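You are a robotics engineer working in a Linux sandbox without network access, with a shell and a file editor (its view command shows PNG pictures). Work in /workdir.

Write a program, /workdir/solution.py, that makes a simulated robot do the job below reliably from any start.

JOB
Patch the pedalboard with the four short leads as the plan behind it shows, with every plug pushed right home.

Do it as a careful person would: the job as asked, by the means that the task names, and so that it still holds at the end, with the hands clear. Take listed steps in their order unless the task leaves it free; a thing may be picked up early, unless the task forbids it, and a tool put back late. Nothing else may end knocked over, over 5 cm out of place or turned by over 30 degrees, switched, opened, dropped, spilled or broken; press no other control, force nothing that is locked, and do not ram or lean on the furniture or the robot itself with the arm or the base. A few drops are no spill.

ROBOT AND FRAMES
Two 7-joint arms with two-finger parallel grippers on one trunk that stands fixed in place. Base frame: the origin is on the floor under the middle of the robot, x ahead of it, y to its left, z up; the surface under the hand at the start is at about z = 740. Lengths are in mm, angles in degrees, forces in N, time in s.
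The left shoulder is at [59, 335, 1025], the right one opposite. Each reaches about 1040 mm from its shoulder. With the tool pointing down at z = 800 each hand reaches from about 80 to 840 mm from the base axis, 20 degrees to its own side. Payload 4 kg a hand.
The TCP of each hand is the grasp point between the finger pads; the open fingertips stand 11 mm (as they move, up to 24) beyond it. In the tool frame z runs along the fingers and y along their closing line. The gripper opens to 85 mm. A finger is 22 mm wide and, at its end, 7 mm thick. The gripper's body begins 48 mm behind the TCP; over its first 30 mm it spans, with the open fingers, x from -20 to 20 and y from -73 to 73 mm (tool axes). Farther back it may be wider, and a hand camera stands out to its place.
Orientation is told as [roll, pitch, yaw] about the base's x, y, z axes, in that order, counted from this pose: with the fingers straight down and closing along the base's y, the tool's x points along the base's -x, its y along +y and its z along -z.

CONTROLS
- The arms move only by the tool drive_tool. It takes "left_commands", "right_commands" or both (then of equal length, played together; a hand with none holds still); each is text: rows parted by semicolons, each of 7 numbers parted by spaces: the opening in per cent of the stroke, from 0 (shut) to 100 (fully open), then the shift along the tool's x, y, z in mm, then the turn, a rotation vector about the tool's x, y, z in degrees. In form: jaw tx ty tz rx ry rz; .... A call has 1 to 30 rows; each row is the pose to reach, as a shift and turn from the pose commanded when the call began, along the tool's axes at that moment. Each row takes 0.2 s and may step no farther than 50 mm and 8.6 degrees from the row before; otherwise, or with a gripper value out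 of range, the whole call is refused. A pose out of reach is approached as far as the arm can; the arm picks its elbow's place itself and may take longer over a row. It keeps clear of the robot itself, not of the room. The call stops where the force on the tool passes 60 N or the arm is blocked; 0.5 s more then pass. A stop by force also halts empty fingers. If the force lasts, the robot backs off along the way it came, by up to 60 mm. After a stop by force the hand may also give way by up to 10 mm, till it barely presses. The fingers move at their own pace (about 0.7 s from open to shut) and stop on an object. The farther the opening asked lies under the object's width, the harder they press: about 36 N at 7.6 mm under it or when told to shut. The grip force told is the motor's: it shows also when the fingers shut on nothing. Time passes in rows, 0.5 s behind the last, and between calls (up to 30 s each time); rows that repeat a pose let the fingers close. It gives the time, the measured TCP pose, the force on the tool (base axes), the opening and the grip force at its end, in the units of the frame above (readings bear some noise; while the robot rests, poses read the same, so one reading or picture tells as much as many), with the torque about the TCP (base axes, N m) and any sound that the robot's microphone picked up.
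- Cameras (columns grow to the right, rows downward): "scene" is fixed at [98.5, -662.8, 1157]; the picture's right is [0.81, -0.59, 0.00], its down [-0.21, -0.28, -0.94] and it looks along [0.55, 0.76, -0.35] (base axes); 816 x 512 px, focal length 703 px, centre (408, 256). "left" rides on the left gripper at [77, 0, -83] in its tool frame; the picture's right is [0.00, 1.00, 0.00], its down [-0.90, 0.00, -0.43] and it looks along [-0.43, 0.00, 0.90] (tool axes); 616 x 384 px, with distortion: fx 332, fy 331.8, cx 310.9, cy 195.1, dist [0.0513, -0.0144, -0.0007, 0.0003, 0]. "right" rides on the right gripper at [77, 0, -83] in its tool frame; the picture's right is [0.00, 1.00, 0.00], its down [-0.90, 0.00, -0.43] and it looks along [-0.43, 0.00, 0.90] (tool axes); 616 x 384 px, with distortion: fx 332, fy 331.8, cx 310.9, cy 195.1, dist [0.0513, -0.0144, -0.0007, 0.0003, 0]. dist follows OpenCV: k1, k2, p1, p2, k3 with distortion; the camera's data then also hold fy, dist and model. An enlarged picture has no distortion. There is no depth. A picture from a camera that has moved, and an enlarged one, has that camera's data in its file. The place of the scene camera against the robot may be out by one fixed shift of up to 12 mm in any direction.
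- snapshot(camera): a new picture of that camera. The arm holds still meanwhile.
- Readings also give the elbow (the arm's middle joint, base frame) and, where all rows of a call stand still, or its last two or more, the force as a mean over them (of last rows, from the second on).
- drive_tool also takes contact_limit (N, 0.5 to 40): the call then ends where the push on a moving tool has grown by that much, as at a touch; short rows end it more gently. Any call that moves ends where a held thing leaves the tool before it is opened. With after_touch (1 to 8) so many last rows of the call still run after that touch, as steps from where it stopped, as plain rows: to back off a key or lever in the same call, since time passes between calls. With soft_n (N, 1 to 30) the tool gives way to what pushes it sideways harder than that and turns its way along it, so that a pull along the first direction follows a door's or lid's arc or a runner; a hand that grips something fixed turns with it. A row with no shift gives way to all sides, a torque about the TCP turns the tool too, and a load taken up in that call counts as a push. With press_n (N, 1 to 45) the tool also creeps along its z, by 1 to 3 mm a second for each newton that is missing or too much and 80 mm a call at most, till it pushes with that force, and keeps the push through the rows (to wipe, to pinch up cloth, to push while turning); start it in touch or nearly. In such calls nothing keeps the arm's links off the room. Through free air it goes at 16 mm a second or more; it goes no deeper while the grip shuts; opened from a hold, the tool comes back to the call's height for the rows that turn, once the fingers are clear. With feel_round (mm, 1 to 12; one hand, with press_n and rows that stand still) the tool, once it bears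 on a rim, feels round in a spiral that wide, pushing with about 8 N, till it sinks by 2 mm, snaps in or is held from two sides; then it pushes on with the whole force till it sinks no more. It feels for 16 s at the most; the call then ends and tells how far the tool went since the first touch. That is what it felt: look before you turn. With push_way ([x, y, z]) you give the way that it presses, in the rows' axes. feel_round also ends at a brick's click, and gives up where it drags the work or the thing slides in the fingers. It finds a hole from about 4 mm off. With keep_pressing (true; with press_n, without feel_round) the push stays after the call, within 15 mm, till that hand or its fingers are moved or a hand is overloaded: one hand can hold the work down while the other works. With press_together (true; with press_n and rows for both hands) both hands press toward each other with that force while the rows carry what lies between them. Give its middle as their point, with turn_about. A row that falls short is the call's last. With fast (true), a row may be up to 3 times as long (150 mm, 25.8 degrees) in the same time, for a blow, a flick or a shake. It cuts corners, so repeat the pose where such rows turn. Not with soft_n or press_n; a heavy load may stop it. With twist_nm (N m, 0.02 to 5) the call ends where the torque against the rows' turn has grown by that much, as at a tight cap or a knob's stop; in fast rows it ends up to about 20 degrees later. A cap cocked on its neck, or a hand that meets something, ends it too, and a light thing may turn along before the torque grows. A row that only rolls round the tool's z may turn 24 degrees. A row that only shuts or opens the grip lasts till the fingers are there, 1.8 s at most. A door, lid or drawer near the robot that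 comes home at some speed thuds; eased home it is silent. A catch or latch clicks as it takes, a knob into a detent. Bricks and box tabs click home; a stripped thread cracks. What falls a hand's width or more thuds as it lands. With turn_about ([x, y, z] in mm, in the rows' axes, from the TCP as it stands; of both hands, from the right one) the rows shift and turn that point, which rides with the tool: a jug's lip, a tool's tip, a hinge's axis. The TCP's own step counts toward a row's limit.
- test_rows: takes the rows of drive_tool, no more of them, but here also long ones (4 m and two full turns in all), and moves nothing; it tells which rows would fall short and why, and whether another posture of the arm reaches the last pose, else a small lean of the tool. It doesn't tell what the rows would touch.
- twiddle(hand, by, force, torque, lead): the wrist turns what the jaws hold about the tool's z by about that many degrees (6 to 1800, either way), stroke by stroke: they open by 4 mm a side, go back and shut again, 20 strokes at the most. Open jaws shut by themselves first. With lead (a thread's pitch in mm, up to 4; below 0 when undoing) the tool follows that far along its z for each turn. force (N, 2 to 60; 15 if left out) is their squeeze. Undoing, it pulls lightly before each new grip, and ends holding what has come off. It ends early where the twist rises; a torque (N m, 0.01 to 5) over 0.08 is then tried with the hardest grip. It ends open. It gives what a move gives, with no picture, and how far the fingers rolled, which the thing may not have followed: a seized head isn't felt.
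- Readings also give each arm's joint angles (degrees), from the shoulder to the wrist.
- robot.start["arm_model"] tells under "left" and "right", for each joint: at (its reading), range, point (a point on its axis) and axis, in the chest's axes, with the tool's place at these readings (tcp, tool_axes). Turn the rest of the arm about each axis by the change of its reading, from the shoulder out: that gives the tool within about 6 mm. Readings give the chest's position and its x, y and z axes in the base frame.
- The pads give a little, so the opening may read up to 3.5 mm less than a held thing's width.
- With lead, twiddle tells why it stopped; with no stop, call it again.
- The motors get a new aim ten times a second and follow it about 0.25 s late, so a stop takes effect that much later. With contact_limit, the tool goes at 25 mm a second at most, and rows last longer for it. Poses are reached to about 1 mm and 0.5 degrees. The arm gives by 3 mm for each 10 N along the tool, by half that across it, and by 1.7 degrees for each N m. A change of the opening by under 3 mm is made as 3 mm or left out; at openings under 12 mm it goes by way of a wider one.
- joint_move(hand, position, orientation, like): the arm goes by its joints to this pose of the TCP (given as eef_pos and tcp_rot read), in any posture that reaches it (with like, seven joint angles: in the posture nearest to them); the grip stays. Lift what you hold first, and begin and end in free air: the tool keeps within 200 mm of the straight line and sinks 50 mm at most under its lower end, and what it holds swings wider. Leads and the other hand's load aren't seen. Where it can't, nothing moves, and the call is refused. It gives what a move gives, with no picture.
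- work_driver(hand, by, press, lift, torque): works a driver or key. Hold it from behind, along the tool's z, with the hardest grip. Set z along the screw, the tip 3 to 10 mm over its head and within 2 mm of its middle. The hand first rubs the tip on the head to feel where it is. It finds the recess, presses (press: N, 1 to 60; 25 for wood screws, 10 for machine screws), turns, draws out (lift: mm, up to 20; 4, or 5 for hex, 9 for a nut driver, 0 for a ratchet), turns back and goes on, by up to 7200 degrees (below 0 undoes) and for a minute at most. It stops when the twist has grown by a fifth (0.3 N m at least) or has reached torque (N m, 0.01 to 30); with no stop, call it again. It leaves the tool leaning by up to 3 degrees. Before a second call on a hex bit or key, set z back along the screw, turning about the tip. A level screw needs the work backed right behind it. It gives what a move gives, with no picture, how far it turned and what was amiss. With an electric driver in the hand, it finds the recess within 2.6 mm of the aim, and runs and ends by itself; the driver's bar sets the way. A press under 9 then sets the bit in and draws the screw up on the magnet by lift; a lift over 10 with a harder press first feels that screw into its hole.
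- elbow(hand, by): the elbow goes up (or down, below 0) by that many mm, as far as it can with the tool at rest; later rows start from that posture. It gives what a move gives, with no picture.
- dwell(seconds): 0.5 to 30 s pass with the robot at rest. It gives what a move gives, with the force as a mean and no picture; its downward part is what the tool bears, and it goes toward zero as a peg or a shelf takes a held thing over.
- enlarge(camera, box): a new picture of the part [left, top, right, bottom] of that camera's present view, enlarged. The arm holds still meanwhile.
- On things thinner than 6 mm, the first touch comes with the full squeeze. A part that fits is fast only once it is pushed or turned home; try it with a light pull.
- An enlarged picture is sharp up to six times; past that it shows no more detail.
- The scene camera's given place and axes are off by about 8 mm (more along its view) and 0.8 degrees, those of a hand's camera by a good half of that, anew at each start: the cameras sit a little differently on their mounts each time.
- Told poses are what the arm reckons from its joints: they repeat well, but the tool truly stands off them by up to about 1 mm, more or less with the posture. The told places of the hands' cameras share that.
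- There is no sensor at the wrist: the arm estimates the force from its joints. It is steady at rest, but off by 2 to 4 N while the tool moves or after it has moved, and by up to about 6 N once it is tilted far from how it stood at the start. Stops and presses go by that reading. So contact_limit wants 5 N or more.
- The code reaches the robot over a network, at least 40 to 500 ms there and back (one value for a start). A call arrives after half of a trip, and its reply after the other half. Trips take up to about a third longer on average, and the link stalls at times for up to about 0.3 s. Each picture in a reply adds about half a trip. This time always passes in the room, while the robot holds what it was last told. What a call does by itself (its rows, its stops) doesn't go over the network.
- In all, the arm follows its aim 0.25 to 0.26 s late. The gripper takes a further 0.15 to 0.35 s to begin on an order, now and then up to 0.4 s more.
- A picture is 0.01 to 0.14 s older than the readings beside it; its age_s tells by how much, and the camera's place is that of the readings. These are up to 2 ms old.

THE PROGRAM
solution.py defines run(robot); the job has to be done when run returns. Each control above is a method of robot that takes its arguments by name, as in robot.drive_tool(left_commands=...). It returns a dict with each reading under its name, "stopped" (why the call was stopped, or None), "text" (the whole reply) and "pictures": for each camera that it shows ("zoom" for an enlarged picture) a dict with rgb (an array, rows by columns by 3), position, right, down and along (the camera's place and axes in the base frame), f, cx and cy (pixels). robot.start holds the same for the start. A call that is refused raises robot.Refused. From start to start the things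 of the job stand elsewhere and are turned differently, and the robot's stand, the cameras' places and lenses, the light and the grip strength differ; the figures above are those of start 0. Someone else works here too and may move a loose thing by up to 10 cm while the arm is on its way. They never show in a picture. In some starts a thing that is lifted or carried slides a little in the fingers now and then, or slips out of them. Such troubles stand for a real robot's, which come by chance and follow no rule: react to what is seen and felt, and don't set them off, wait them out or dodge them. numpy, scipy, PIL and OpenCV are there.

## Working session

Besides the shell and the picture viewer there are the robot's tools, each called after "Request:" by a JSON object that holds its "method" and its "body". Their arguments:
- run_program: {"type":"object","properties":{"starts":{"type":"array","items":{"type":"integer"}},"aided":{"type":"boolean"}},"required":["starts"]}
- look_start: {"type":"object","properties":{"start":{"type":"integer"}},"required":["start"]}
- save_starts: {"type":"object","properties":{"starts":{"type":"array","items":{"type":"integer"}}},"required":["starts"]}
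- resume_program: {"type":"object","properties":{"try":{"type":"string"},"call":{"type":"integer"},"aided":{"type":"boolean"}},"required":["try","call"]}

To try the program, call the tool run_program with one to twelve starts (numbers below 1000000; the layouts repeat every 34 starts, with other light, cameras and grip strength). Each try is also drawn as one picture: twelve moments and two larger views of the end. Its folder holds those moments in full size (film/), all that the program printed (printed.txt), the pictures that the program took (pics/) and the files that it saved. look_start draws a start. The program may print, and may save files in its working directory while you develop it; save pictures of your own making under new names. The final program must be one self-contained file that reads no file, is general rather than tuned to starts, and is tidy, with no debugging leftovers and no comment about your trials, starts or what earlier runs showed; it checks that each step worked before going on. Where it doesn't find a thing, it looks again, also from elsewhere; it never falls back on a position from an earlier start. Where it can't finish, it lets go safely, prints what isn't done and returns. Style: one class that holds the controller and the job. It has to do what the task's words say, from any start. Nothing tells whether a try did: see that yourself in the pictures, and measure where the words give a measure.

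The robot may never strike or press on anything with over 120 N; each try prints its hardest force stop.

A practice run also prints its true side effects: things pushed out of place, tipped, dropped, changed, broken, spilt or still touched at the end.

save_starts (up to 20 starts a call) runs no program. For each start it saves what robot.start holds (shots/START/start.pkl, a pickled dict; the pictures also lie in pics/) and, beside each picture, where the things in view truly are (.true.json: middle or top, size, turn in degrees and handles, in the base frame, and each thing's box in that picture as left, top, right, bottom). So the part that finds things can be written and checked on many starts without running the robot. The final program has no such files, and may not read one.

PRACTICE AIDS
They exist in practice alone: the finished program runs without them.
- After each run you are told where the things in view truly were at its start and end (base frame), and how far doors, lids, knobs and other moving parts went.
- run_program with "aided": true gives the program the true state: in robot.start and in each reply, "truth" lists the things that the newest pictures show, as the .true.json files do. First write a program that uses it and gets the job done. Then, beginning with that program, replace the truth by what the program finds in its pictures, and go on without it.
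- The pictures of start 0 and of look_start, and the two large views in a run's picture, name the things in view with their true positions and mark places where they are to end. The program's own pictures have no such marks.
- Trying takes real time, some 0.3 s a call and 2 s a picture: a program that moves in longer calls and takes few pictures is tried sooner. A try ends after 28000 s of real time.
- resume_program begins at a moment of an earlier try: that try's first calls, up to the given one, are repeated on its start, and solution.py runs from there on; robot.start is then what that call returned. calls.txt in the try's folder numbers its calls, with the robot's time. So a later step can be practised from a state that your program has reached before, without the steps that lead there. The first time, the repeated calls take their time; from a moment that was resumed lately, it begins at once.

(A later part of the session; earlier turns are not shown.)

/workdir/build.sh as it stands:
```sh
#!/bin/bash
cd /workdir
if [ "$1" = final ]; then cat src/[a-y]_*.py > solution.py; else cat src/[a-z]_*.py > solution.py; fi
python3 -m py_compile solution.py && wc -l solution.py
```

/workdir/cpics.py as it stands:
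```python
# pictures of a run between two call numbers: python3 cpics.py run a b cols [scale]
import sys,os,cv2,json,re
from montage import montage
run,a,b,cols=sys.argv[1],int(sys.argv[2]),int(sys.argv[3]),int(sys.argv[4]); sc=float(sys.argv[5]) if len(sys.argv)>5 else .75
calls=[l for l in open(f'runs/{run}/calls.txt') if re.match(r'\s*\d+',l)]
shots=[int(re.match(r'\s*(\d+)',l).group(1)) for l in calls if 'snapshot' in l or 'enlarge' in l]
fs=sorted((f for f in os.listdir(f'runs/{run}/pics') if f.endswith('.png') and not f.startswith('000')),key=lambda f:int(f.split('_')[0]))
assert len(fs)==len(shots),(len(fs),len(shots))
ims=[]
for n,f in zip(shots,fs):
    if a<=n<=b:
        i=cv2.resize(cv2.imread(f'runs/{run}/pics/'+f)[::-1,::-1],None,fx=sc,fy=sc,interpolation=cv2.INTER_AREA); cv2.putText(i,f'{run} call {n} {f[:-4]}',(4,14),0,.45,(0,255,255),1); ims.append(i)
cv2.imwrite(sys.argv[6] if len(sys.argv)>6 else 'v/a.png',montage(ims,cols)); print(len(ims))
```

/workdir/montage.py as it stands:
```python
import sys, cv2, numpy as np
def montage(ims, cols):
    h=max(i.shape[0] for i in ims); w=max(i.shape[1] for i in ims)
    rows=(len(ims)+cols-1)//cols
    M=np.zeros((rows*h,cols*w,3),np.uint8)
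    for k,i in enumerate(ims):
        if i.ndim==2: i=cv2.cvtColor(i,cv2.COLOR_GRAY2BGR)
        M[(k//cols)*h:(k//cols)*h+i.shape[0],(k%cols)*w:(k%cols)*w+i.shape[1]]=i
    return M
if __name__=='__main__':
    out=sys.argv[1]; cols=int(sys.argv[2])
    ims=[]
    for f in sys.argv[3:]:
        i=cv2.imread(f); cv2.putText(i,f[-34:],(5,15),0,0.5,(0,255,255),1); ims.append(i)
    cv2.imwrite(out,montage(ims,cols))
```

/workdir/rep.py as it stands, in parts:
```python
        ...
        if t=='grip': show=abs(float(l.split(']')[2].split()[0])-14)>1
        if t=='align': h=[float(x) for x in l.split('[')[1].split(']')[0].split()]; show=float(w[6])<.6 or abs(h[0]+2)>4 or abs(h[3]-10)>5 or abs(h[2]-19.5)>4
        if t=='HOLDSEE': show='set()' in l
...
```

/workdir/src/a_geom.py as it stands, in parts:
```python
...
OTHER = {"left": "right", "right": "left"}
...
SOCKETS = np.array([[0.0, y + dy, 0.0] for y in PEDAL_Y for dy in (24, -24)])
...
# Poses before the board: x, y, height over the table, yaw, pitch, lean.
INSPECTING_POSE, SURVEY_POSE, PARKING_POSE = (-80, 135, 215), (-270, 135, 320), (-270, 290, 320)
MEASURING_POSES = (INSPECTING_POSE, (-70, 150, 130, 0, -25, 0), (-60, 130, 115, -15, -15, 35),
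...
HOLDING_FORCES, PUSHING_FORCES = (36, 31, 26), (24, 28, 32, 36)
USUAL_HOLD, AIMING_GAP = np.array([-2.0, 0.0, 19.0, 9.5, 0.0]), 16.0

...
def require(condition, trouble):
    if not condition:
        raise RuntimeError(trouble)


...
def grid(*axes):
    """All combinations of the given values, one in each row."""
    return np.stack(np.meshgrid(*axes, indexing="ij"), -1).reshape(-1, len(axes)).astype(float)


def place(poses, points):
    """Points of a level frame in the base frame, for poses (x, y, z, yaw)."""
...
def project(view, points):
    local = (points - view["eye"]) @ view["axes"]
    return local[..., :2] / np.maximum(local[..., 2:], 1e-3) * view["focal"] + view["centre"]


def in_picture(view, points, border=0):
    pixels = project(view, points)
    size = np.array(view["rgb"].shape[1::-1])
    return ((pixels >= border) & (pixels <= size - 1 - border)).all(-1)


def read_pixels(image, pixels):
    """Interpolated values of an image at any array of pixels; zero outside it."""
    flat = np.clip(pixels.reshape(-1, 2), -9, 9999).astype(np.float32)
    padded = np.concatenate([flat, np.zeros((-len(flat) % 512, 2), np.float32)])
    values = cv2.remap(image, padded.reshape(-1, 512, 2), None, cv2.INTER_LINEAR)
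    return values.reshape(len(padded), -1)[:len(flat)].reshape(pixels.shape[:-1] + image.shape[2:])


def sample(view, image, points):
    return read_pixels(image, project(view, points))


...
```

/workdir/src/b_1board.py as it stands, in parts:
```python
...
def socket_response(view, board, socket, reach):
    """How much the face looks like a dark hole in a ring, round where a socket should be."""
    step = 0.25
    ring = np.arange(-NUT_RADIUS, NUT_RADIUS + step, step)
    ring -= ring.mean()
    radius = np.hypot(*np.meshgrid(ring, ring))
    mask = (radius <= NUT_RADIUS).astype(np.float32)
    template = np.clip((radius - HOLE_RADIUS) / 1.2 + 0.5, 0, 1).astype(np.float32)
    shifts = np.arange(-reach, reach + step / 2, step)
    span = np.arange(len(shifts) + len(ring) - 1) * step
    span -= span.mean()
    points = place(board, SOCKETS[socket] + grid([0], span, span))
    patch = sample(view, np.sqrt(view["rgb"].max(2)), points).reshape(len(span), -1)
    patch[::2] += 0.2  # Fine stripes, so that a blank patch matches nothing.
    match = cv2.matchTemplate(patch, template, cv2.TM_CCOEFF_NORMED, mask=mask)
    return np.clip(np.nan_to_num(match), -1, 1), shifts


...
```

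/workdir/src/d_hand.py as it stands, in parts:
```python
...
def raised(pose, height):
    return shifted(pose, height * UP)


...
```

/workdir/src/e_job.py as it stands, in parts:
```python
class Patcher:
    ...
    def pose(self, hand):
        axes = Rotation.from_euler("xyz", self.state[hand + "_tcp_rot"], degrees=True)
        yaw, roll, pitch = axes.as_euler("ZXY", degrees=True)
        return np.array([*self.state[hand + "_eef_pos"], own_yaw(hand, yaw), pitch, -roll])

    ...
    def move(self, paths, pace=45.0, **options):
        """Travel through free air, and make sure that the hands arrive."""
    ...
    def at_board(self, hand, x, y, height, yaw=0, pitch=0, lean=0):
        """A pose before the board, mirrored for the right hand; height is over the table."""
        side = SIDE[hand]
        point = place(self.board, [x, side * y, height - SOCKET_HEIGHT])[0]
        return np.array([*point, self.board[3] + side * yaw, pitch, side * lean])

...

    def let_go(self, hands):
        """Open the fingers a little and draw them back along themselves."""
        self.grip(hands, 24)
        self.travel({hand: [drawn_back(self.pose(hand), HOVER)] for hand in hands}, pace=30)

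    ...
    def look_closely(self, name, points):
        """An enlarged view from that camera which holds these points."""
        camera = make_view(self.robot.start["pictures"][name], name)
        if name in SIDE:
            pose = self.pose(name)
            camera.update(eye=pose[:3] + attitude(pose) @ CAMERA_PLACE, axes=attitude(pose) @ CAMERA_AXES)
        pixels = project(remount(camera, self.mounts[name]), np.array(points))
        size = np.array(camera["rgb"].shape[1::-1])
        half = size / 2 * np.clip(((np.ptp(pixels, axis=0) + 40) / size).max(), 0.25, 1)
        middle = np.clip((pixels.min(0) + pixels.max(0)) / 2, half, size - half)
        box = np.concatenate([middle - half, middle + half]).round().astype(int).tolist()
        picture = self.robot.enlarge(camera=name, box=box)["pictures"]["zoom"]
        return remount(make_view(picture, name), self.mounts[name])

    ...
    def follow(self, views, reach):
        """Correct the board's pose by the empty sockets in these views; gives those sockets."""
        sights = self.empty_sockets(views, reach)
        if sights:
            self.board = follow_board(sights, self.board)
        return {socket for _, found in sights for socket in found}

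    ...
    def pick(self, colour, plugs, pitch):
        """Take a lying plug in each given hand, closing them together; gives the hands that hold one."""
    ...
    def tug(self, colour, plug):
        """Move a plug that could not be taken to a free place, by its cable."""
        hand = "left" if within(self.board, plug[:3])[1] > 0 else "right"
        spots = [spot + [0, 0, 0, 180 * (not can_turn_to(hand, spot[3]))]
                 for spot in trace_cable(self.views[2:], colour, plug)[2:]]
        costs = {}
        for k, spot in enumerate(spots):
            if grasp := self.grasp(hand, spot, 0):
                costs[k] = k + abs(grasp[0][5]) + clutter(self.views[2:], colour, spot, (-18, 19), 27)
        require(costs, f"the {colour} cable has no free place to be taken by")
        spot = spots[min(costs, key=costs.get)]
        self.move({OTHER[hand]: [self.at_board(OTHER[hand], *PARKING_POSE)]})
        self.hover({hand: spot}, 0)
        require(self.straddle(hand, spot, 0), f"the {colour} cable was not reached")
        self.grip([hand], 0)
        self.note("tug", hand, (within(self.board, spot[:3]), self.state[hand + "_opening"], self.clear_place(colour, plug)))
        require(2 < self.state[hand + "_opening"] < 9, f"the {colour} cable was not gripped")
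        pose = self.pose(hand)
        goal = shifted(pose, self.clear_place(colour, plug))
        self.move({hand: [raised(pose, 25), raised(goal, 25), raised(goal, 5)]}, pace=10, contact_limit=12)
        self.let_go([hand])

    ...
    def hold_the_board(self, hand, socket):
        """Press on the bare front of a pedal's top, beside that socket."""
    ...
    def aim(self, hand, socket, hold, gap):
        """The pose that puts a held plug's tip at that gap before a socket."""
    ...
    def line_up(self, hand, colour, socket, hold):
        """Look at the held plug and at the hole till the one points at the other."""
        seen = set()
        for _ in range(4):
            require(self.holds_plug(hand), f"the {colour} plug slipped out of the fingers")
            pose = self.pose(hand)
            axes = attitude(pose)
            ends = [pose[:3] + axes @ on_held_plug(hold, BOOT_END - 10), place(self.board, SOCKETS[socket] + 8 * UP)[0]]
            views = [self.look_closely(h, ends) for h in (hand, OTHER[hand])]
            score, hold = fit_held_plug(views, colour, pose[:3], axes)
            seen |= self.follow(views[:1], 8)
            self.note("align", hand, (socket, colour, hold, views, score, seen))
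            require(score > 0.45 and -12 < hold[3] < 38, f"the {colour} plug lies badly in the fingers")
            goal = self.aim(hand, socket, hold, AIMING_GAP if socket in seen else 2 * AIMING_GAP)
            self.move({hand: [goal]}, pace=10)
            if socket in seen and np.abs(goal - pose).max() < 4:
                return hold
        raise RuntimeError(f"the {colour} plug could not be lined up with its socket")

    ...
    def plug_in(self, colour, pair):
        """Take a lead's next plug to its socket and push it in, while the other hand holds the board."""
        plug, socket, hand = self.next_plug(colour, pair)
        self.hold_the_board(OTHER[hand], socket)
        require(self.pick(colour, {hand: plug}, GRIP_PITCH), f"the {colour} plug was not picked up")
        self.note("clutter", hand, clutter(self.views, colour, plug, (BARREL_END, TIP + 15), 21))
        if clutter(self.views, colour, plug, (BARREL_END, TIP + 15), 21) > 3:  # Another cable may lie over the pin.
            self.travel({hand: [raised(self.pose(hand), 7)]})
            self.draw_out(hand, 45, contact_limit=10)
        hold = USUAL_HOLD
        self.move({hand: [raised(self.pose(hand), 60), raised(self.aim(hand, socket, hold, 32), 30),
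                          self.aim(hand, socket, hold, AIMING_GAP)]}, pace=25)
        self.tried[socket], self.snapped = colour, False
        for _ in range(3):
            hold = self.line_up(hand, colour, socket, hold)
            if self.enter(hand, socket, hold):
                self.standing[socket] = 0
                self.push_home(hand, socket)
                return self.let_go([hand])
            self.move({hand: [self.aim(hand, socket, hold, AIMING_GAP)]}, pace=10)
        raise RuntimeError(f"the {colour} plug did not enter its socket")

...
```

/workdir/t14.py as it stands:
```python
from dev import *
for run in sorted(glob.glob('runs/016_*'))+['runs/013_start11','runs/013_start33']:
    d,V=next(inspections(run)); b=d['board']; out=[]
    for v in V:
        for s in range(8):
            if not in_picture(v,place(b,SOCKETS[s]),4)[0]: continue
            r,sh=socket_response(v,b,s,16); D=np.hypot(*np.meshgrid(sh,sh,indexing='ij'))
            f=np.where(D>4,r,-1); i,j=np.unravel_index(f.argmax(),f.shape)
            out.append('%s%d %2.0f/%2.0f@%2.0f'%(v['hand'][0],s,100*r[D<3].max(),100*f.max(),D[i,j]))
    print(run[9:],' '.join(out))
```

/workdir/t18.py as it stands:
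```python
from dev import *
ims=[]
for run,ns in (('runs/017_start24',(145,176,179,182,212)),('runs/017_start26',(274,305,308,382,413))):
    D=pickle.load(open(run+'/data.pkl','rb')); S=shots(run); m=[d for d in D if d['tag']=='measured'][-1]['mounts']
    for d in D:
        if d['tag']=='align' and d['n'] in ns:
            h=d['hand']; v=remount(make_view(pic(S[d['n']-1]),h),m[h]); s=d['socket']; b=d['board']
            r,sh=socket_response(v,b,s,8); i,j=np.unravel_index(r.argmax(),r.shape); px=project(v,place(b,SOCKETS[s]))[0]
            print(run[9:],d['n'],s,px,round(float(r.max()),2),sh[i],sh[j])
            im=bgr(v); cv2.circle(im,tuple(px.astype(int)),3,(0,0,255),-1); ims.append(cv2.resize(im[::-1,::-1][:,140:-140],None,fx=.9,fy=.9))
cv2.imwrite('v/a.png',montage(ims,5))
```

View /workdir/v/a.png

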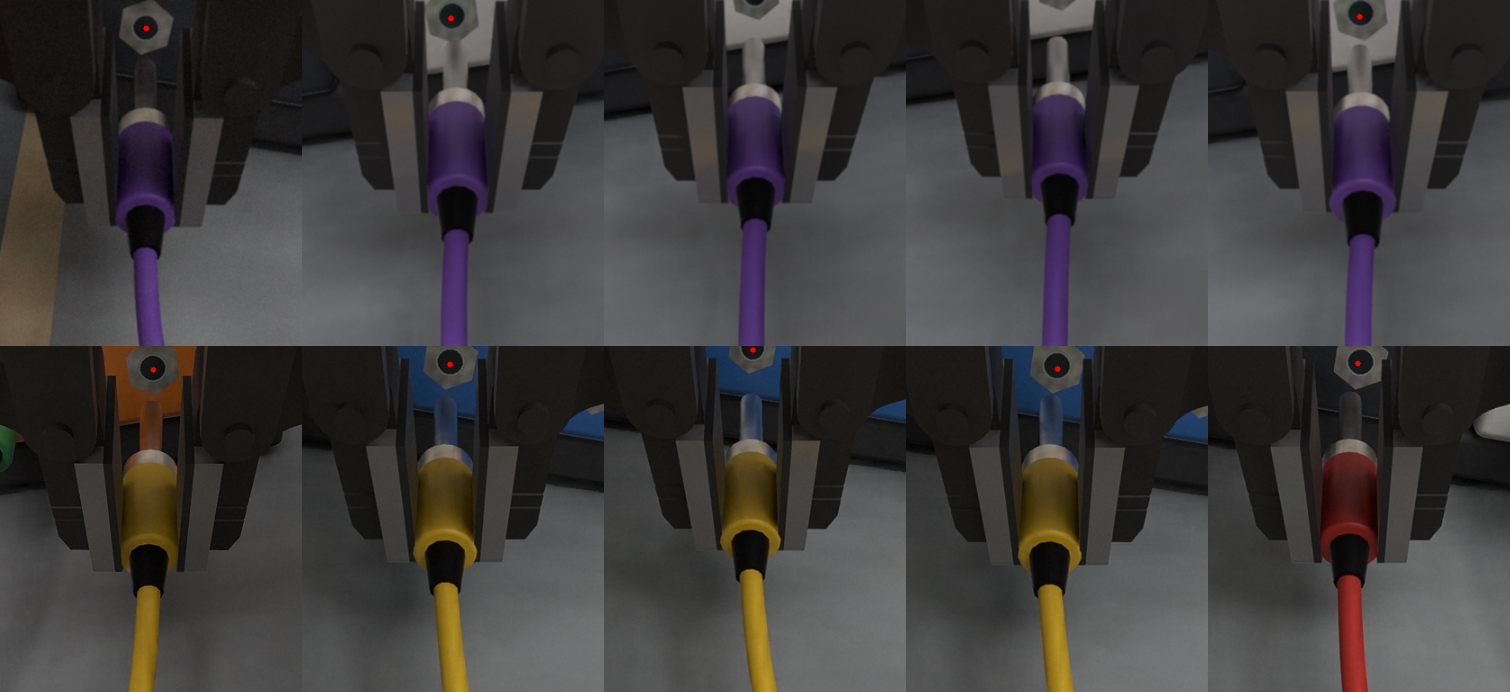

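```bash
cd /workdir && python3 - <<'EOF'
def rep(a,b):
    global s
    assert s.count(a)==1,(s.count(a),a)
    s=s.replace(a,b)
p='src/b_1board.py'; s=open(p).read()
rep('''    points = place(board, SOCKETS[socket] + grid([0], span, span))
    patch = sample(view, np.sqrt(view["rgb"].max(2)), points).reshape(len(span), -1)
''','''    pixels = project(view, place(board, SOCKETS[socket] + grid([0], span, span)))
    patch = read_pixels(np.sqrt(view["rgb"].max(2)), pixels.clip(0, picture_size(view) - 1)).reshape(len(span), -1)
''')
open(p,'w').write(s)
p='src/a_geom.py'; s=open(p).read()
rep('''def in_picture(view, points, border=0):
    pixels = project(view, points)
    size = np.array(view["rgb"].shape[1::-1])
    return ((pixels >= border) & (pixels <= size - 1 - border)).all(-1)
''','''def picture_size(view):
    return np.array(view["rgb"].shape[1::-1])


def in_picture(view, points, border=0):
    pixels = project(view, points)
    return ((pixels >= border) & (pixels <= picture_size(view) - 1 - border)).all(-1)
''')
rep("USUAL_HOLD, AIMING_GAP = np.array([-2.0, 0.0, 19.0, 9.5, 0.0]), 16.0","USUAL_HOLD, AIMING_GAP = np.array([-2.0, 0.0, 19.0, 9.5, 0.0]), 15.0")
open(p,'w').write(s)
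p='src/e_job.py'; s=open(p).read()
rep('''        size = np.array(camera["rgb"].shape[1::-1])
''','''        size = picture_size(camera)
''')
rep('''        seen = set()
        for _ in range(4):
''','''        gap = AIMING_GAP
        for looks in range(4):
''')
rep("seen |= self.follow(views[:1], 8)","seen = socket in self.follow(views[:1], 8)")
rep('''            goal = self.aim(hand, socket, hold, AIMING_GAP if socket in seen else 2 * AIMING_GAP)
            self.move({hand: [goal]}, pace=10)
            if socket in seen and np.abs(goal - pose).max() < 4:
''','''            if not (seen or looks):
                gap -= 4  # The hole lies at the picture's edge; nearer, more of it shows.
            goal = self.aim(hand, socket, hold, gap)
            self.move({hand: [goal]}, pace=10)
            if (seen or looks) and np.abs(goal - pose).max() < 4:
''')
open(p,'w').write(s)
p='rep.py'; s=open(p).read()
rep("show=float(w[6])<.6 or","show=w[-1]=='False' or float(w[6])<.6 or")
open(p,'w').write(s)
EOF
python3 t18.py; python3 t14.py | sed -n '4p;9p'; grep -E "TROUBLE|UNSEEN|TUG" runs/017_start24/log.txt | grep -v "lined up" | cut -c1-220;  grep -E "TROUBLE|UNSEEN|TUG" runs/017_start26/log.txt | grep -v "lined up" | cut -c1-220
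```

```text
start24 145 0 [313.64 353.37] 0.95 0.0 0.0
start24 176 2 [310.39 364.57] 0.97 -0.5 0.5
start24 179 2 [308.81 388.6 ] 0.67 -0.5 1.0
start24 182 2 [306.67 398.78] 0.48 -1.5 -3.5
start24 212 2 [307.06 366.75] 0.96 -0.5 0.75
start26 274 7 [305.52 359.  ] 0.94 0.0 0.25
start26 305 4 [311.56 364.82] 0.95 0.0 0.5
start26 308 4 [310.35 380.83] 0.67 0.25 0.75
start26 382 4 [307.78 359.33] 0.95 0.25 0.75
start26 413 1 [309.35 365.76] 0.93 -0.75 0.25
start15 l0 91/44@12 l1 92/50@12 l2 92/41@17 l3 92/46@17 l4 91/33@19 l5 91/28@10 r1 61/51@11 r2 91/58@16 r3 91/58@17 r4 92/33@19 r5 92/33@22 r6 92/47@16 r7 90/58@16
start6 l0 91/44@12 l1 90/46@12 l2 91/40@17 l3 91/45@17 l4 90/35@ 4 l5 89/34@ 4 l6 70/52@10 r2 86/48@16 r3 87/53@16 r4 94/31@19 r5 95/34@22 r6 87/46@16 r7 94/50@16
426 t719 TROUBLE a hand did not reach its place []
429 t723 TROUBLE a move ended early: stopped in row 1 (left hand): the arm was blocked (hand on the other arm); the commanded pose is now the measured one ['stops so far: 1', 'stopped in row 1 (left hand): the arm was bl
450 t759 TROUBLE the green plug was not picked up ['stops so far: 1']
465 t783 TUG (array([-94.5,  11.6, -37. ]), 4.4, array([-75.,   0.,   0.])) 
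1351 t2240 TROUBLE the green plug was not picked up ['stops so far: 1']
1366 t2265 TUG (array([-134.2, -149.4,  -37. ]), 4.4, array([-90.,  60.,   0.])) 
341 t562 TROUBLE the yellow plug was not picked up []
356 t584 TUG (array([-179.5,  -94.6,  -37. ]), 3.9, array([-15., -60.,   0.])) 
```

```bash
cd /workdir && awk '$1>=412 && $1<=466' runs/017_start24/log.txt | cut -c1-170; grep -A2 -E "^(423|424|425|426|427|428|429) " runs/017_start24/detail.txt | cut -c1-150; awk '$1>=325 && $1<=342' runs/017_start26/log.txt | cut -c1-170; python3 cpics.py 017_start24 413 450 4 0.6
```

```text
416 t696 inspect [671.6 -68.8 781.3  -1. ] ([742.0, -70.0, 781.0], -91.0) 0p 0.99 -0.4 | 2p 0.00 9.8 [0]
421 t706 HOLDSEE (6, {3, 4, 5, 6, 7}) 
423 t712 rest l d [-0.2 -1.1  0.8 -0.4 -0.1  0.3] F [-2.4 -0.1  4.3] 0.0  [ 19.9 -11.   49. ] [-1.2 -5.  35. ]  
424 t714 hold l d [-0.5 -0.6  0.3 -0.6 -1.2  1.5] F [-3.   3.2 29.7] 0.0  [ 19.9 -11.   49. ] [-1.2 -5.  35. ]  
426 t719 TROUBLE a hand did not reach its place []
429 t723 TROUBLE a move ended early: stopped in row 1 (left hand): the arm was blocked (hand on the other arm); the commanded pose is now the measured one ['stops so far:
434 t728 inspect [671.6 -68.9 781.3  -1. ] ([742.0, -70.0, 781.0], -91.0) 0p 0.98 -0.3 | 2p 0.00 9.8 [0]
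439 t738 HOLDSEE (6, {3, 4, 5, 6, 7}) 
441 t744 rest l d [-0.1 -0.3  0.7 -0.  -0.3  0.3] F [-1.  -1.2  4.8] 0.0  [ 19.9 -11.   49. ] [-1.1 -5.  35. ]  
442 t746 hold l d [-0.5  0.1  0.3 -0.4 -1.   1.8] F [-2.7  2.9 30.1] 0.0  [ 19.9 -11.   49. ] [-1.1 -5.  35. ]  
448 t756 touch r d [ 2.5 -2.  18.7  0.2  1.6 -1.5] F [ 0.6 -1.7  1.1] 28.0 stopped in row 5 (right hand): the force [-52.4 -13.3 -14. ] [-30.8 -10.    0. ]  
450 t759 TROUBLE the green plug was not picked up ['stops so far: 1']
455 t764 inspect [671.8 -69.  781.3  -1. ] ([742.0, -70.0, 781.0], -91.0) 0p 0.97 -0.3 | 2p 0.00 9.8 [0]
463 t780 touch r d [ 0.8  0.2 -2.1  0.1 -0.4 -0.2] F [-0.9  0.6  2.1] 27.6  [-94.5  11.6 -15.5] [-32.3   0.    0. ]  
465 t783 TUG (array([-94.5,  11.6, -37. ]), 4.4, array([-75.,   0.,   0.])) 
423 712.2 drive_tool {'press_n': 10.0, 'push_way': [0.07, 0.57, 0.82], 'left_commands': 4}
      l [691.2, -81.2, 831.1] [-35.4, -4.2, 1.4] F [-4.2, 0.6, 8.8] 0.0 [3.4, 71.1, -51.7, 53.8, 21.9, 47.9, 149.9]
      r [399.5, -200.1, 1061.8] [0.0, 0.1, -1.1] F [-0.6, 1.4, -0.5] 85.2 [-34.6, 25.3, -80.5, 93.5, 25.0, 82.8, 130.6]
424 714.4 drive_tool {'press_n': 36.0, 'push_way': [0.07, 0.58, 0.81], 'keep_pressing': 1.0, 'left_commands': 7}
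      l [690.9, -80.7, 830.6] [-36.7, -5.0, 1.9] F [-4.7, 4.5, 35.4] 0.0 [2.3, 71.1, -52.3, 56.0, 21.9, 45.2, 150.2]
      r [399.0, -200.1, 1062.2] [0.0, 0.1, -1.1] F [-0.7, 1.2, -0.4] 85.2 [-34.6, 25.3, -80.5, 93.5, 25.0, 82.8, 130.6]
425 717.8 drive_tool {'right_commands': 9}
      l [691.4, -79.3, 830.0] [-40.4, -5.6, -0.4] F [-4.0, 6.8, 33.8] 0.0 [-0.3, 73.6, -56.0, 56.0, 21.2, 45.0, 155.8]
      r [607.7, -79.9, 858.5] [2.0, -9.9, -31.6] F [-6.7, -14.7, 12.4] 27.2 [6.0, 53.3, -45.9, 75.0, 49.3, 65.2, 89.6]
426 718.8 drive_tool {'right_commands': 1}
      l [691.0, -79.2, 830.1] [-40.2, -6.2, 0.7] F [-7.9, 9.9, 35.2] 0.0 [-0.5, 72.7, -55.2, 58.1, 21.5, 42.5, 154.2]
      r [612.0, -75.1, 850.6] [0.4, -9.9, -32.4] F [3.3, -13.6, 10.8] 28.4 [8.0, 55.2, -44.8, 71.8, 49.2, 67.4, 89.4]
427 720.0 drive_tool {'left_commands': 2, 'right_commands': 2}
      l [689.4, -74.7, 830.8] [-37.3, -4.5, 0.8] F [-1.6, 11.7, -1.6] 0.0 [1.1, 71.6, -53.5, 56.0, 21.6, 46.4, 152.0]
      r [611.5, -76.1, 858.1] [-0.8, -9.5, -32.2] F [1.8, -13.1, 1.8] 28.0 [8.5, 55.0, -44.8, 70.1, 48.3, 69.8, 90.6]
428 720.9 drive_tool {'left_commands': 1, 'right_commands': 1}
      l [690.1, -73.3, 854.0] [-37.6, -5.0, 0.7] F [0.7, 11.5, -16.3] 0.0 [0.7, 69.7, -54.1, 56.0, 21.1, 47.6, 151.8]
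      r [613.1, -72.2, 877.6] [1.1, -9.8, -32.3] F [-2.1, -13.7, 15.4] 29.2 [7.8, 53.1, -45.8, 70.6, 47.7, 69.4, 90.9]
429 722.6 drive_tool {'left_commands': 1, 'right_commands': 1}
      l [683.8, -76.2, 845.2] [-39.3, -3.1, 0.6] F [0.5, -1.0, -2.2] 0.0 [0.0, 71.4, -55.2, 56.1, 20.0, 47.7, 152.8]
      r [609.6, -75.5, 866.4] [0.9, -9.2, -32.3] F [-0.8, -1.4, -0.6] 28.4 [7.3, 53.6, -45.5, 71.7, 47.6, 68.3, 90.7]
328 t538 HOLDSEE (4, {4, 5}) 
330 t544 rest r d [ 0.7 -0.6  0.9  0.5 -0.6 -0.1] F [0.7 0.2 3. ] 0.0  [  19.9 -181.    49. ] [ -3.  -5. -35.]  
331 t546 hold r d [ 0.1 -1.2  0.5  0.4 -1.5 -1.2] F [ 1.  -3.5 30.5] 0.0  [  19.9 -181.    49. ] [ -3.  -5. -35.]  
336 t554 touch l d [ 0.6 -0.7  3.3  0.2  0.  -0. ] F [ 0.4 -0.1  0.4] 28.3 stopped in row 5 (left hand): the force  [-107.8    8.6  -14. ] [ 40.5 -10.    0. ]  
339 t557 grip l d [0. 0. 0. 0. 0. 0.] F [-2.4 -0.1 10.3] 3.9  [-107.7    5.8   -1.7] [ 40.6 -10.    0.6] ([577.0, 22.0, 747.0], 90) 
341 t562 TROUBLE the yellow plug was not picked up []
11
```

View /workdir/v/a.png

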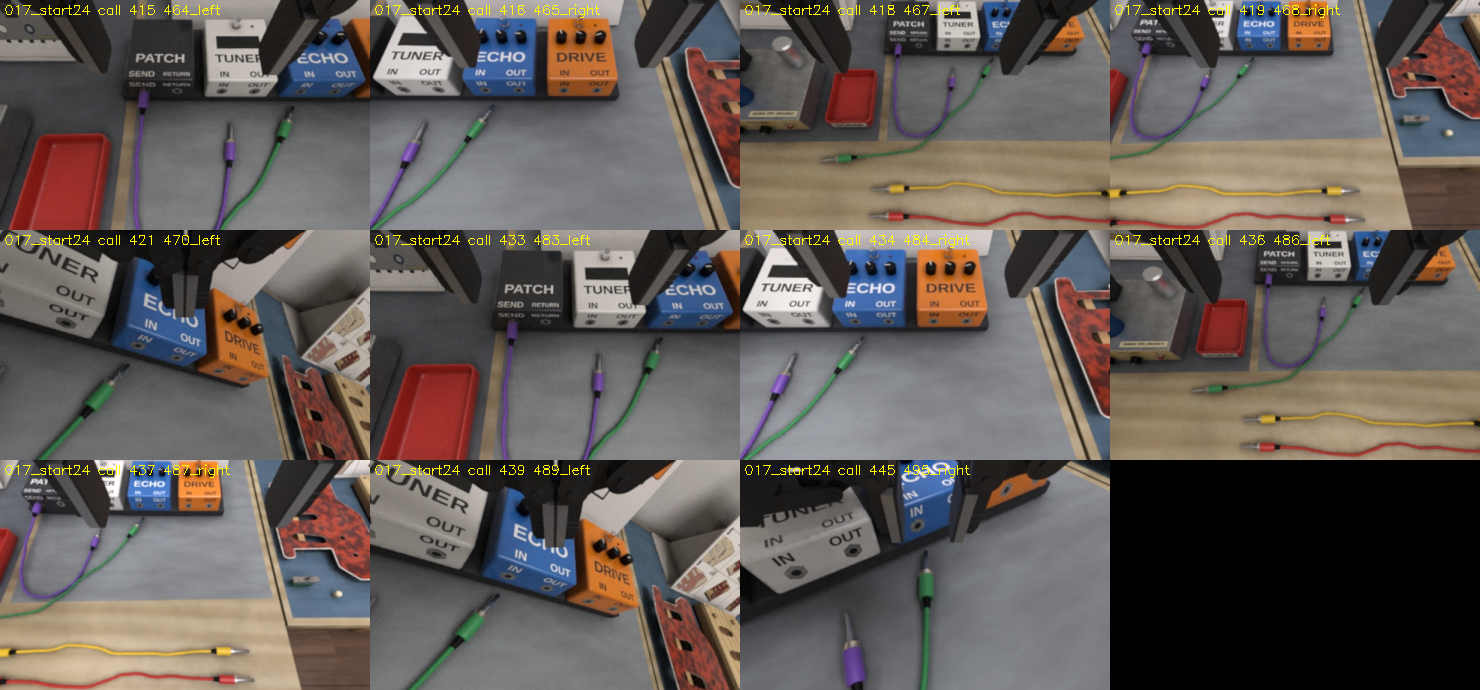

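```bash
cd /workdir && python3 - <<'EOF'
def rep(a,b):
    global s
    assert s.count(a)==1,(s.count(a),a)
    s=s.replace(a,b)
p='src/a_geom.py'; s=open(p).read()
rep("(-270, 290, 320)","(-270, 360, 320)")
open(p,'w').write(s)
p='src/e_job.py'; s=open(p).read()
rep('''    def let_go(self, hands):''','''    def park(self, hand):
        self.move({hand: [self.at_board(hand, *PARKING_POSE)]})

    def let_go(self, hands):''')
rep('''        self.move({OTHER[hand]: [self.at_board(OTHER[hand], *PARKING_POSE)]})
''','''        self.park(OTHER[hand])
''')
rep('''        self.hold_the_board(OTHER[hand], socket)
        require(self.pick(''','''        self.park(OTHER[hand])
        require(self.pick(''')
rep('''        self.move({hand: [raised(self.pose(hand), 60), raised(self.aim(hand, socket, hold, 32), 30),
                          self.aim(hand, socket, hold, AIMING_GAP)]}, pace=25)
''','''        self.move({hand: [raised(self.pose(hand), 60), raised(self.aim(hand, socket, hold, 45), 30)]}, pace=25)
        self.hold_the_board(OTHER[hand], socket)
        self.move({hand: [self.aim(hand, socket, hold, AIMING_GAP)]}, pace=12)
''')
open(p,'w').write(s)
EOF
./build.sh
```

```text
1216 solution.py
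```

Request:
{"method": "run_program", "body": {"starts": [24,26,32,0,5,11,14,33], "aided": true}}

```text
start 24: the program ran to its end; ended at 712 s after 398 calls; force stops 0; side effects: none; picture: runs/018_start24/film.png
truly, at the start (base frame, mm): red patch lead middle [457.0, -132.0, 743.0]; red jack plug middle [415.0, 71.0, 747.0], turned 172.0 degrees; red jack plug middle [500.0, -334.0, 747.0], turned -179.0 degrees; yellow patch lead middle [542.0, -117.0, 743.0]; yellow jack plug middle [547.0, 90.0, 747.0], turned 173.0 degrees; yellow jack plug middle [538.0, -324.0, 747.0], turned 2.0 degrees; green patch lead middle [587.0, -119.0, 743.0]; green jack plug middle [585.0, 88.0, 747.0], turned 164.0 degrees; green jack plug middle [589.0, -326.0, 747.0], turned 19.0 degrees; purple patch lead middle [631.0, -116.0, 743.0]; purple jack plug middle [630.0, 91.0, 747.0], turned 175.0 degrees; purple jack plug middle [633.0, -323.0, 747.0], turned 4.0 degrees; red scrap tray middle [548.0, 220.0, 756.0], turned -90.0 degrees; blue shielding can middle [525.0, 415.0, 841.0], turned -90.0 degrees; green blade switch middle [483.0, -445.0, 763.0], turned -90.0 degrees; valve amplifier chassis middle [556.0, 470.0, 803.0], turned -90.0 degrees
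truly, at the end (base frame, mm): red patch lead middle [568.0, -30.0, 769.0]; red jack plug middle [669.0, 78.0, 781.0], turned -87.0 degrees; red jack plug middle [665.0, -150.0, 781.0], turned -93.0 degrees; yellow patch lead middle [555.0, -186.0, 763.0]; yellow jack plug middle [666.0, -102.0, 781.0], turned -90.0 degrees; yellow jack plug middle [663.0, -264.0, 781.0], turned -93.0 degrees; green patch lead middle [560.0, -120.0, 761.0]; green jack plug middle [667.0, -36.0, 781.0], turned -90.0 degrees; green jack plug middle [664.0, -216.0, 781.0], turned -96.0 degrees; purple patch lead middle [556.0, 68.0, 762.0]; purple jack plug middle [670.0, 126.0, 781.0], turned -87.0 degrees; purple jack plug middle [668.0, 12.0, 781.0], turned -92.0 degrees; red scrap tray middle [548.0, 220.0, 756.0], turned -90.0 degrees; green blade switch middle [483.0, -445.0, 763.0], turned -90.0 degrees; blue shielding can middle [525.0, 415.0, 841.0], turned -90.0 degrees; cream switch tip middle [458.0, -510.0, 748.0], turned -90.0 degrees
not done: []
t 710.6

start 26: the program ran to its end; ended at 675 s after 397 calls; force stops 0; side effects: none; picture: runs/018_start26/film.png
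truly, at the start (base frame, mm): red patch lead middle [480.0, -7.0, 743.0]; red jack plug middle [485.0, 200.0, 747.0], turned 159.0 degrees; red jack plug middle [475.0, -214.0, 747.0], turned 168.0 degrees; yellow patch lead middle [521.0, -23.0, 743.0]; yellow jack plug middle [516.0, 184.0, 747.0], turned 175.0 degrees; yellow jack plug middle [525.0, -230.0, 747.0], turned 4.0 degrees; green patch lead middle [574.0, -24.0, 743.0]; green jack plug middle [557.0, 182.0, 747.0], turned 168.0 degrees; green jack plug middle [591.0, -230.0, 747.0], turned 23.0 degrees; purple patch lead middle [627.0, -20.0, 743.0]; purple jack plug middle [622.0, 187.0, 747.0], turned 175.0 degrees; purple jack plug middle [631.0, -227.0, 747.0], turned 4.0 degrees; green blade switch middle [483.0, -345.0, 763.0], turned -90.0 degrees; cream switch tip middle [458.0, -410.0, 748.0], turned -90.0 degrees; red pickguard middle [622.0, -418.0, 763.0], turned -90.0 degrees; pickguard rest middle [640.0, -404.0, 751.0], turned -90.0 degrees
truly, at the end (base frame, mm): red patch lead middle [563.0, 45.0, 770.0]; red jack plug middle [669.0, 149.0, 781.0], turned -91.0 degrees; red jack plug middle [657.0, -79.0, 781.0], turned -94.0 degrees; yellow patch lead middle [546.0, -111.0, 764.0]; yellow jack plug middle [660.0, -31.0, 781.0], turned -92.0 degrees; yellow jack plug middle [652.0, -193.0, 781.0], turned -95.0 degrees; green patch lead middle [552.0, -45.0, 762.0]; green jack plug middle [663.0, 35.0, 781.0], turned -92.0 degrees; green jack plug middle [654.0, -145.0, 781.0], turned -96.0 degrees; purple patch lead middle [555.0, 142.0, 762.0]; purple jack plug middle [671.0, 197.0, 781.0], turned -91.0 degrees; purple jack plug middle [666.0, 83.0, 781.0], turned -93.0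 degrees; red scrap tray middle [548.0, 320.0, 756.0], turned -90.0 degrees; green blade switch middle [483.0, -345.0, 763.0], turned -90.0 degrees; cream switch tip middle [458.0, -410.0, 748.0], turned -90.0 degrees; blue shielding can middle [525.0, 515.0, 841.0], turned -90.0 degrees
not done: []
t 674.2

start 32: the program ran to its end; ended at 614 s after 393 calls; force stops 0; side effects: none; picture: runs/018_start32/film.png
truly, at the start (base frame, mm): red patch lead middle [464.0, 54.0, 743.0]; red jack plug middle [438.0, 259.0, 747.0], turned 167.0 degrees; red jack plug middle [491.0, -152.0, 747.0], turned 176.0 degrees; yellow patch lead middle [536.0, 52.0, 743.0]; yellow jack plug middle [544.0, 259.0, 747.0], turned 172.0 degrees; yellow jack plug middle [527.0, -154.0, 747.0], turned 1.0 degrees; green patch lead middle [580.0, 54.0, 743.0]; green jack plug middle [580.0, 261.0, 747.0], turned 161.0 degrees; green jack plug middle [580.0, -153.0, 747.0], turned 23.0 degrees; purple patch lead middle [615.0, 63.0, 743.0]; purple jack plug middle [620.0, 270.0, 747.0], turned 174.0 degrees; purple jack plug middle [611.0, -144.0, 747.0], turned 2.0 degrees; green blade switch middle [483.0, -295.0, 763.0], turned -90.0 degrees; red scrap tray middle [548.0, 370.0, 756.0], turned -90.0 degrees; cream switch tip middle [458.0, -360.0, 748.0], turned -90.0 degrees; red pickguard middle [622.0, -368.0, 763.0], turned -90.0 degrees
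truly, at the end (base frame, mm): red patch lead middle [569.0, 75.0, 770.0]; red jack plug middle [676.0, 178.0, 781.0], turned -92.0 degrees; red jack plug middle [660.0, -49.0, 781.0], turned -95.0 degrees; yellow patch lead middle [548.0, -79.0, 765.0]; yellow jack plug middle [664.0, -1.0, 781.0], turned -93.0 degrees; yellow jack plug middle [652.0, -163.0, 781.0], turned -96.0 degrees; green patch lead middle [556.0, -13.0, 763.0]; green jack plug middle [668.0, 64.0, 781.0], turned -93.0 degrees; green jack plug middle [656.0, -115.0, 781.0], turned -97.0 degrees; purple patch lead middle [563.0, 174.0, 762.0]; purple jack plug middle [680.0, 226.0, 781.0], turned -91.0 degrees; purple jack plug middle [672.0, 112.0, 781.0], turned -95.0 degrees; green blade switch middle [483.0, -295.0, 763.0], turned -90.0 degrees; red scrap tray middle [548.0, 370.0, 756.0], turned -90.0 degrees; cream switch tip middle [458.0, -360.0, 748.0], turned -90.0 degrees
not done: []
t 613.6

start 0: the program ran to its end; ended at 682 s after 393 calls; force stops 0; side effects: none; picture: runs/018_start0/film.png
truly, at the start (base frame, mm): red patch lead middle [460.0, 33.0, 743.0]; red jack plug middle [454.0, 239.0, 747.0], turned 162.0 degrees; red jack plug middle [467.0, -174.0, 747.0], turned 171.0 degrees; yellow patch lead middle [509.0, -8.0, 743.0]; yellow jack plug middle [502.0, 199.0, 747.0], turned 176.0 degrees; yellow jack plug middle [516.0, -215.0, 747.0], turned 5.0 degrees; green patch lead middle [572.0, -16.0, 743.0]; green jack plug middle [559.0, 191.0, 747.0], turned 167.0 degrees; green jack plug middle [584.0, -222.0, 747.0], turned 22.0 degrees; purple patch lead middle [615.0, -39.0, 743.0]; purple jack plug middle [603.0, 168.0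, 747.0], turned 177.0 degrees; purple jack plug middle [627.0, -246.0, 747.0], turned 7.0 degrees; red scrap tray middle [548.0, 320.0, 756.0], turned -90.0 degrees; green blade switch middle [483.0, -345.0, 763.0], turned -90.0 degrees; cream switch tip middle [458.0, -410.0, 748.0], turned -90.0 degrees; blue shielding can middle [525.0, 515.0, 841.0], turned -90.0 degrees
truly, at the end (base frame, mm): red patch lead middle [567.0, 60.0, 770.0]; red jack plug middle [667.0, 169.0, 781.0], turned -87.0 degrees; red jack plug middle [666.0, -58.0, 781.0], turned -91.0 degrees; yellow patch lead middle [556.0, -96.0, 765.0]; yellow jack plug middle [666.0, -10.0, 781.0], turned -90.0 degrees; yellow jack plug middle [665.0, -172.0, 781.0], turned -92.0 degrees; green patch lead middle [559.0, -29.0, 763.0]; green jack plug middle [667.0, 56.0, 781.0], turned -90.0 degrees; green jack plug middle [666.0, -124.0, 781.0], turned -93.0 degrees; purple patch lead middle [554.0, 158.0, 762.0]; purple jack plug middle [668.0, 218.0, 781.0], turned -89.0 degrees; purple jack plug middle [667.0, 104.0, 781.0], turned -91.0 degrees; red scrap tray middle [548.0, 320.0, 756.0], turned -90.0 degrees; green blade switch middle [483.0, -345.0, 763.0], turned -90.0 degrees; blue shielding can middle [525.0, 515.0, 841.0], turned -90.0 degrees; cream switch tip middle [458.0, -410.0, 748.0], turned -90.0 degrees
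not done: []
t 680.8

start 5: the program ran to its end; ended at 649 s after 402 calls; force stops 0; side effects: none; picture: runs/018_start5/film.png
truly, at the start (base frame, mm): red patch lead middle [501.0, -116.0, 743.0]; red jack plug middle [496.0, 90.0, 747.0], turned 161.0 degrees; red jack plug middle [506.0, -323.0, 747.0], turned 170.0 degrees; yellow patch lead middle [565.0, -103.0, 743.0]; yellow jack plug middle [555.0, 103.0, 747.0], turned 177.0 degrees; yellow jack plug middle [574.0, -310.0, 747.0], turned 6.0 degrees; green patch lead middle [610.0, -95.0, 743.0]; green jack plug middle [607.0, 111.0, 747.0], turned 164.0 degrees; green jack plug middle [614.0, -302.0, 747.0], turned 19.0 degrees; purple patch lead middle [663.0, -118.0, 743.0]; purple jack plug middle [678.0, 88.0, 747.0], turned 170.0 degrees; purple jack plug middle [648.0, -325.0, 747.0], turned -1.0 degrees; green blade switch middle [533.0, -445.0, 763.0], turned -90.0 degrees; cream switch tip middle [508.0, -510.0, 748.0], turned -90.0 degrees; red pickguard middle [672.0, -518.0, 763.0], turned -90.0 degrees; pickguard rest middle [691.0, -503.0, 751.0], turned -90.0 degrees
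truly, at the end (base frame, mm): red patch lead middle [610.0, -69.0, 770.0]; red jack plug middle [714.0, 36.0, 781.0], turned -89.0 degrees; red jack plug middle [705.0, -192.0, 781.0], turned -94.0 degrees; yellow patch lead middle [593.0, -225.0, 765.0]; yellow jack plug middle [707.0, -144.0, 781.0], turned -92.0 degrees; yellow jack plug middle [700.0, -306.0, 781.0], turned -95.0 degrees; green patch lead middle [599.0, -159.0, 763.0]; green jack plug middle [709.0, -78.0, 781.0], turned -91.0 degrees; green jack plug middle [702.0, -258.0, 781.0], turned -95.0 degrees; purple patch lead middle [601.0, 28.0, 762.0]; purple jack plug middle [716.0, 84.0, 781.0], turned -88.0 degrees; purple jack plug middle [712.0, -30.0, 781.0], turned -94.0 degrees; green blade switch middle [533.0, -445.0, 763.0], turned -90.0 degrees; red scrap tray middle [598.0, 220.0, 756.0], turned -90.0 degrees; cream switch tip middle [508.0, -510.0, 748.0], turned -90.0 degrees
not done: []
t 649.1

start 11: the program ran to its end; ended at 755 s after 419 calls; force stops 0; side effects: none; picture: runs/018_start11/film.png
truly, at the start (base frame, mm): red patch lead middle [496.0, -131.0, 743.0]; red jack plug middle [454.0, 71.0, 747.0], turned 172.0 degrees; red jack plug middle [538.0, -334.0, 747.0], turned -179.0 degrees; yellow patch lead middle [589.0, -131.0, 743.0]; yellow jack plug middle [597.0, 76.0, 747.0], turned 172.0 degrees; yellow jack plug middle [580.0, -338.0, 747.0], turned 1.0 degrees; green patch lead middle [639.0, -104.0, 743.0]; green jack plug middle [634.0, 103.0, 747.0], turned 165.0 degrees; green jack plug middle [645.0, -311.0, 747.0], turned 20.0 degrees; purple patch lead middle [675.0, -106.0, 743.0]; purple jack plug middle [675.0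, 101.0, 747.0], turned 174.0 degrees; purple jack plug middle [675.0, -313.0, 747.0], turned 3.0 degrees; green blade switch middle [533.0, -445.0, 763.0], turned -90.0 degrees; red scrap tray middle [598.0, 220.0, 756.0], turned -90.0 degrees; cream switch tip middle [508.0, -510.0, 748.0], turned -90.0 degrees; blue shielding can middle [575.0, 415.0, 841.0], turned -90.0 degrees
truly, at the end (base frame, mm): red patch lead middle [603.0, -88.0, 770.0]; red jack plug middle [697.0, 27.0, 781.0], turned -84.0 degrees; red jack plug middle [708.0, -201.0, 781.0], turned -89.0 degrees; yellow patch lead middle [600.0, -244.0, 765.0]; yellow jack plug middle [706.0, -153.0, 781.0], turned -86.0 degrees; yellow jack plug middle [713.0, -315.0, 781.0], turned -90.0 degrees; green patch lead middle [600.0, -178.0, 762.0]; green jack plug middle [703.0, -87.0, 781.0], turned -87.0 degrees; green jack plug middle [711.0, -267.0, 781.0], turned -89.0 degrees; purple patch lead middle [585.0, 9.0, 762.0]; purple jack plug middle [695.0, 75.0, 781.0], turned -30.0 degrees; purple jack plug middle [700.0, -39.0, 781.0], turned -88.0 degrees; green blade switch middle [533.0, -445.0, 763.0], turned -90.0 degrees; cream switch tip middle [508.0, -510.0, 748.0], turned -90.0 degrees; red scrap tray middle [598.0, 220.0, 756.0], turned -90.0 degrees
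not done: []
t 754.2

start 14: the program ran to its end; ended at 923 s after 442 calls; force stops 0; side effects: none; picture: runs/018_start14/film.png
truly, at the start (base frame, mm): red patch lead middle [454.0, -64.0, 743.0]; red jack plug middle [431.0, 142.0, 747.0], turned 166.0 degrees; red jack plug middle [477.0, -269.0, 747.0], turned 175.0 degrees; yellow patch lead middle [534.0, -97.0, 743.0]; yellow jack plug middle [538.0, 110.0, 747.0], turned 173.0 degrees; yellow jack plug middle [529.0, -304.0, 747.0], turned 2.0 degrees; green patch lead middle [586.0, -88.0, 743.0]; green jack plug middle [593.0, 119.0, 747.0], turned 159.0 degrees; green jack plug middle [580.0, -295.0, 747.0], turned 20.0 degrees; purple patch lead middle [660.0, 9.0, 743.0]; purple jack plug middle [709.0, 210.0, 747.0], turned -8.0 degrees; purple jack plug middle [610.0, -192.0, 747.0], turned 156.0 degrees; red scrap tray middle [548.0, 220.0, 756.0], turned -90.0 degrees; green blade switch middle [483.0, -445.0, 763.0], turned -90.0 degrees; cream switch tip middle [458.0, -510.0, 748.0], turned -90.0 degrees; blue shielding can middle [525.0, 415.0, 841.0], turned -90.0 degrees
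truly, at the end (base frame, mm): red patch lead middle [571.0, -78.0, 771.0]; red jack plug middle [671.0, 32.0, 781.0], turned -88.0 degrees; red jack plug middle [671.0, -196.0, 781.0], turned -91.0 degrees; yellow patch lead middle [561.0, -234.0, 765.0]; yellow jack plug middle [671.0, -148.0, 781.0], turned -90.0 degrees; yellow jack plug middle [671.0, -310.0, 781.0], turned -92.0 degrees; green patch lead middle [564.0, -168.0, 763.0]; green jack plug middle [671.0, -82.0, 781.0], turned -89.0 degrees; green jack plug middle [671.0, -262.0, 781.0], turned -92.0 degrees; purple patch lead middle [558.0, 19.0, 762.0]; purple jack plug middle [671.0, 80.0, 781.0], turned -87.0 degrees; purple jack plug middle [671.0, -34.0, 781.0], turned -91.0 degrees; green blade switch middle [483.0, -445.0, 763.0], turned -90.0 degrees; red scrap tray middle [548.0, 220.0, 756.0], turned -90.0 degrees; cream switch tip middle [458.0, -510.0, 748.0], turned -90.0 degrees
not done: []
t 921.4

start 33: the program ran to its end; ended at 692 s after 397 calls; force stops 0; side effects: none; picture: runs/018_start33/film.png
truly, at the start (base frame, mm): red patch lead middle [523.0, 82.0, 743.0]; red jack plug middle [512.0, 288.0, 747.0], turned 163.0 degrees; red jack plug middle [534.0, -125.0, 747.0], turned 172.0 degrees; yellow patch lead middle [597.0, 69.0, 743.0]; yellow jack plug middle [598.0, 276.0, 747.0], turned 175.0 degrees; yellow jack plug middle [596.0, -138.0, 747.0], turned 3.0 degrees; green patch lead middle [631.0, 77.0, 743.0]; green jack plug middle [634.0, 284.0, 747.0], turned 160.0 degrees; green jack plug middle [628.0, -130.0, 747.0], turned 22.0 degrees; purple patch lead middle [676.0, 96.0, 743.0]; purple jack plug middle [680.0,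 303.0, 747.0], turned 173.0 degrees; purple jack plug middle [672.0, -111.0, 747.0], turned 2.0 degrees; green blade switch middle [533.0, -245.0, 763.0], turned -90.0 degrees; red scrap tray middle [598.0, 420.0, 756.0], turned -90.0 degrees; cream switch tip middle [508.0, -310.0, 748.0], turned -90.0 degrees; blue shielding can middle [575.0, 615.0, 841.0], turned -90.0 degrees
truly, at the end (base frame, mm): red patch lead middle [604.0, 120.0, 770.0]; red jack plug middle [705.0, 230.0, 781.0], turned -88.0 degrees; red jack plug middle [703.0, 2.0, 781.0], turned -91.0 degrees; yellow patch lead middle [592.0, -35.0, 765.0]; yellow jack plug middle [703.0, 50.0, 781.0], turned -89.0 degrees; yellow jack plug middle [701.0, -112.0, 781.0], turned -92.0 degrees; green patch lead middle [596.0, 31.0, 763.0]; green jack plug middle [703.0, 116.0, 781.0], turned -89.0 degrees; green jack plug middle [702.0, -64.0, 781.0], turned -93.0 degrees; purple patch lead middle [591.0, 219.0, 762.0]; purple jack plug middle [705.0, 278.0, 781.0], turned -84.0 degrees; purple jack plug middle [704.0, 164.0, 781.0], turned -91.0 degrees; green blade switch middle [533.0, -245.0, 763.0], turned -90.0 degrees; red scrap tray middle [598.0, 420.0, 756.0], turned -90.0 degrees; cream switch tip middle [508.0, -310.0, 748.0], turned -90.0 degrees
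not done: []
t 691.6
```

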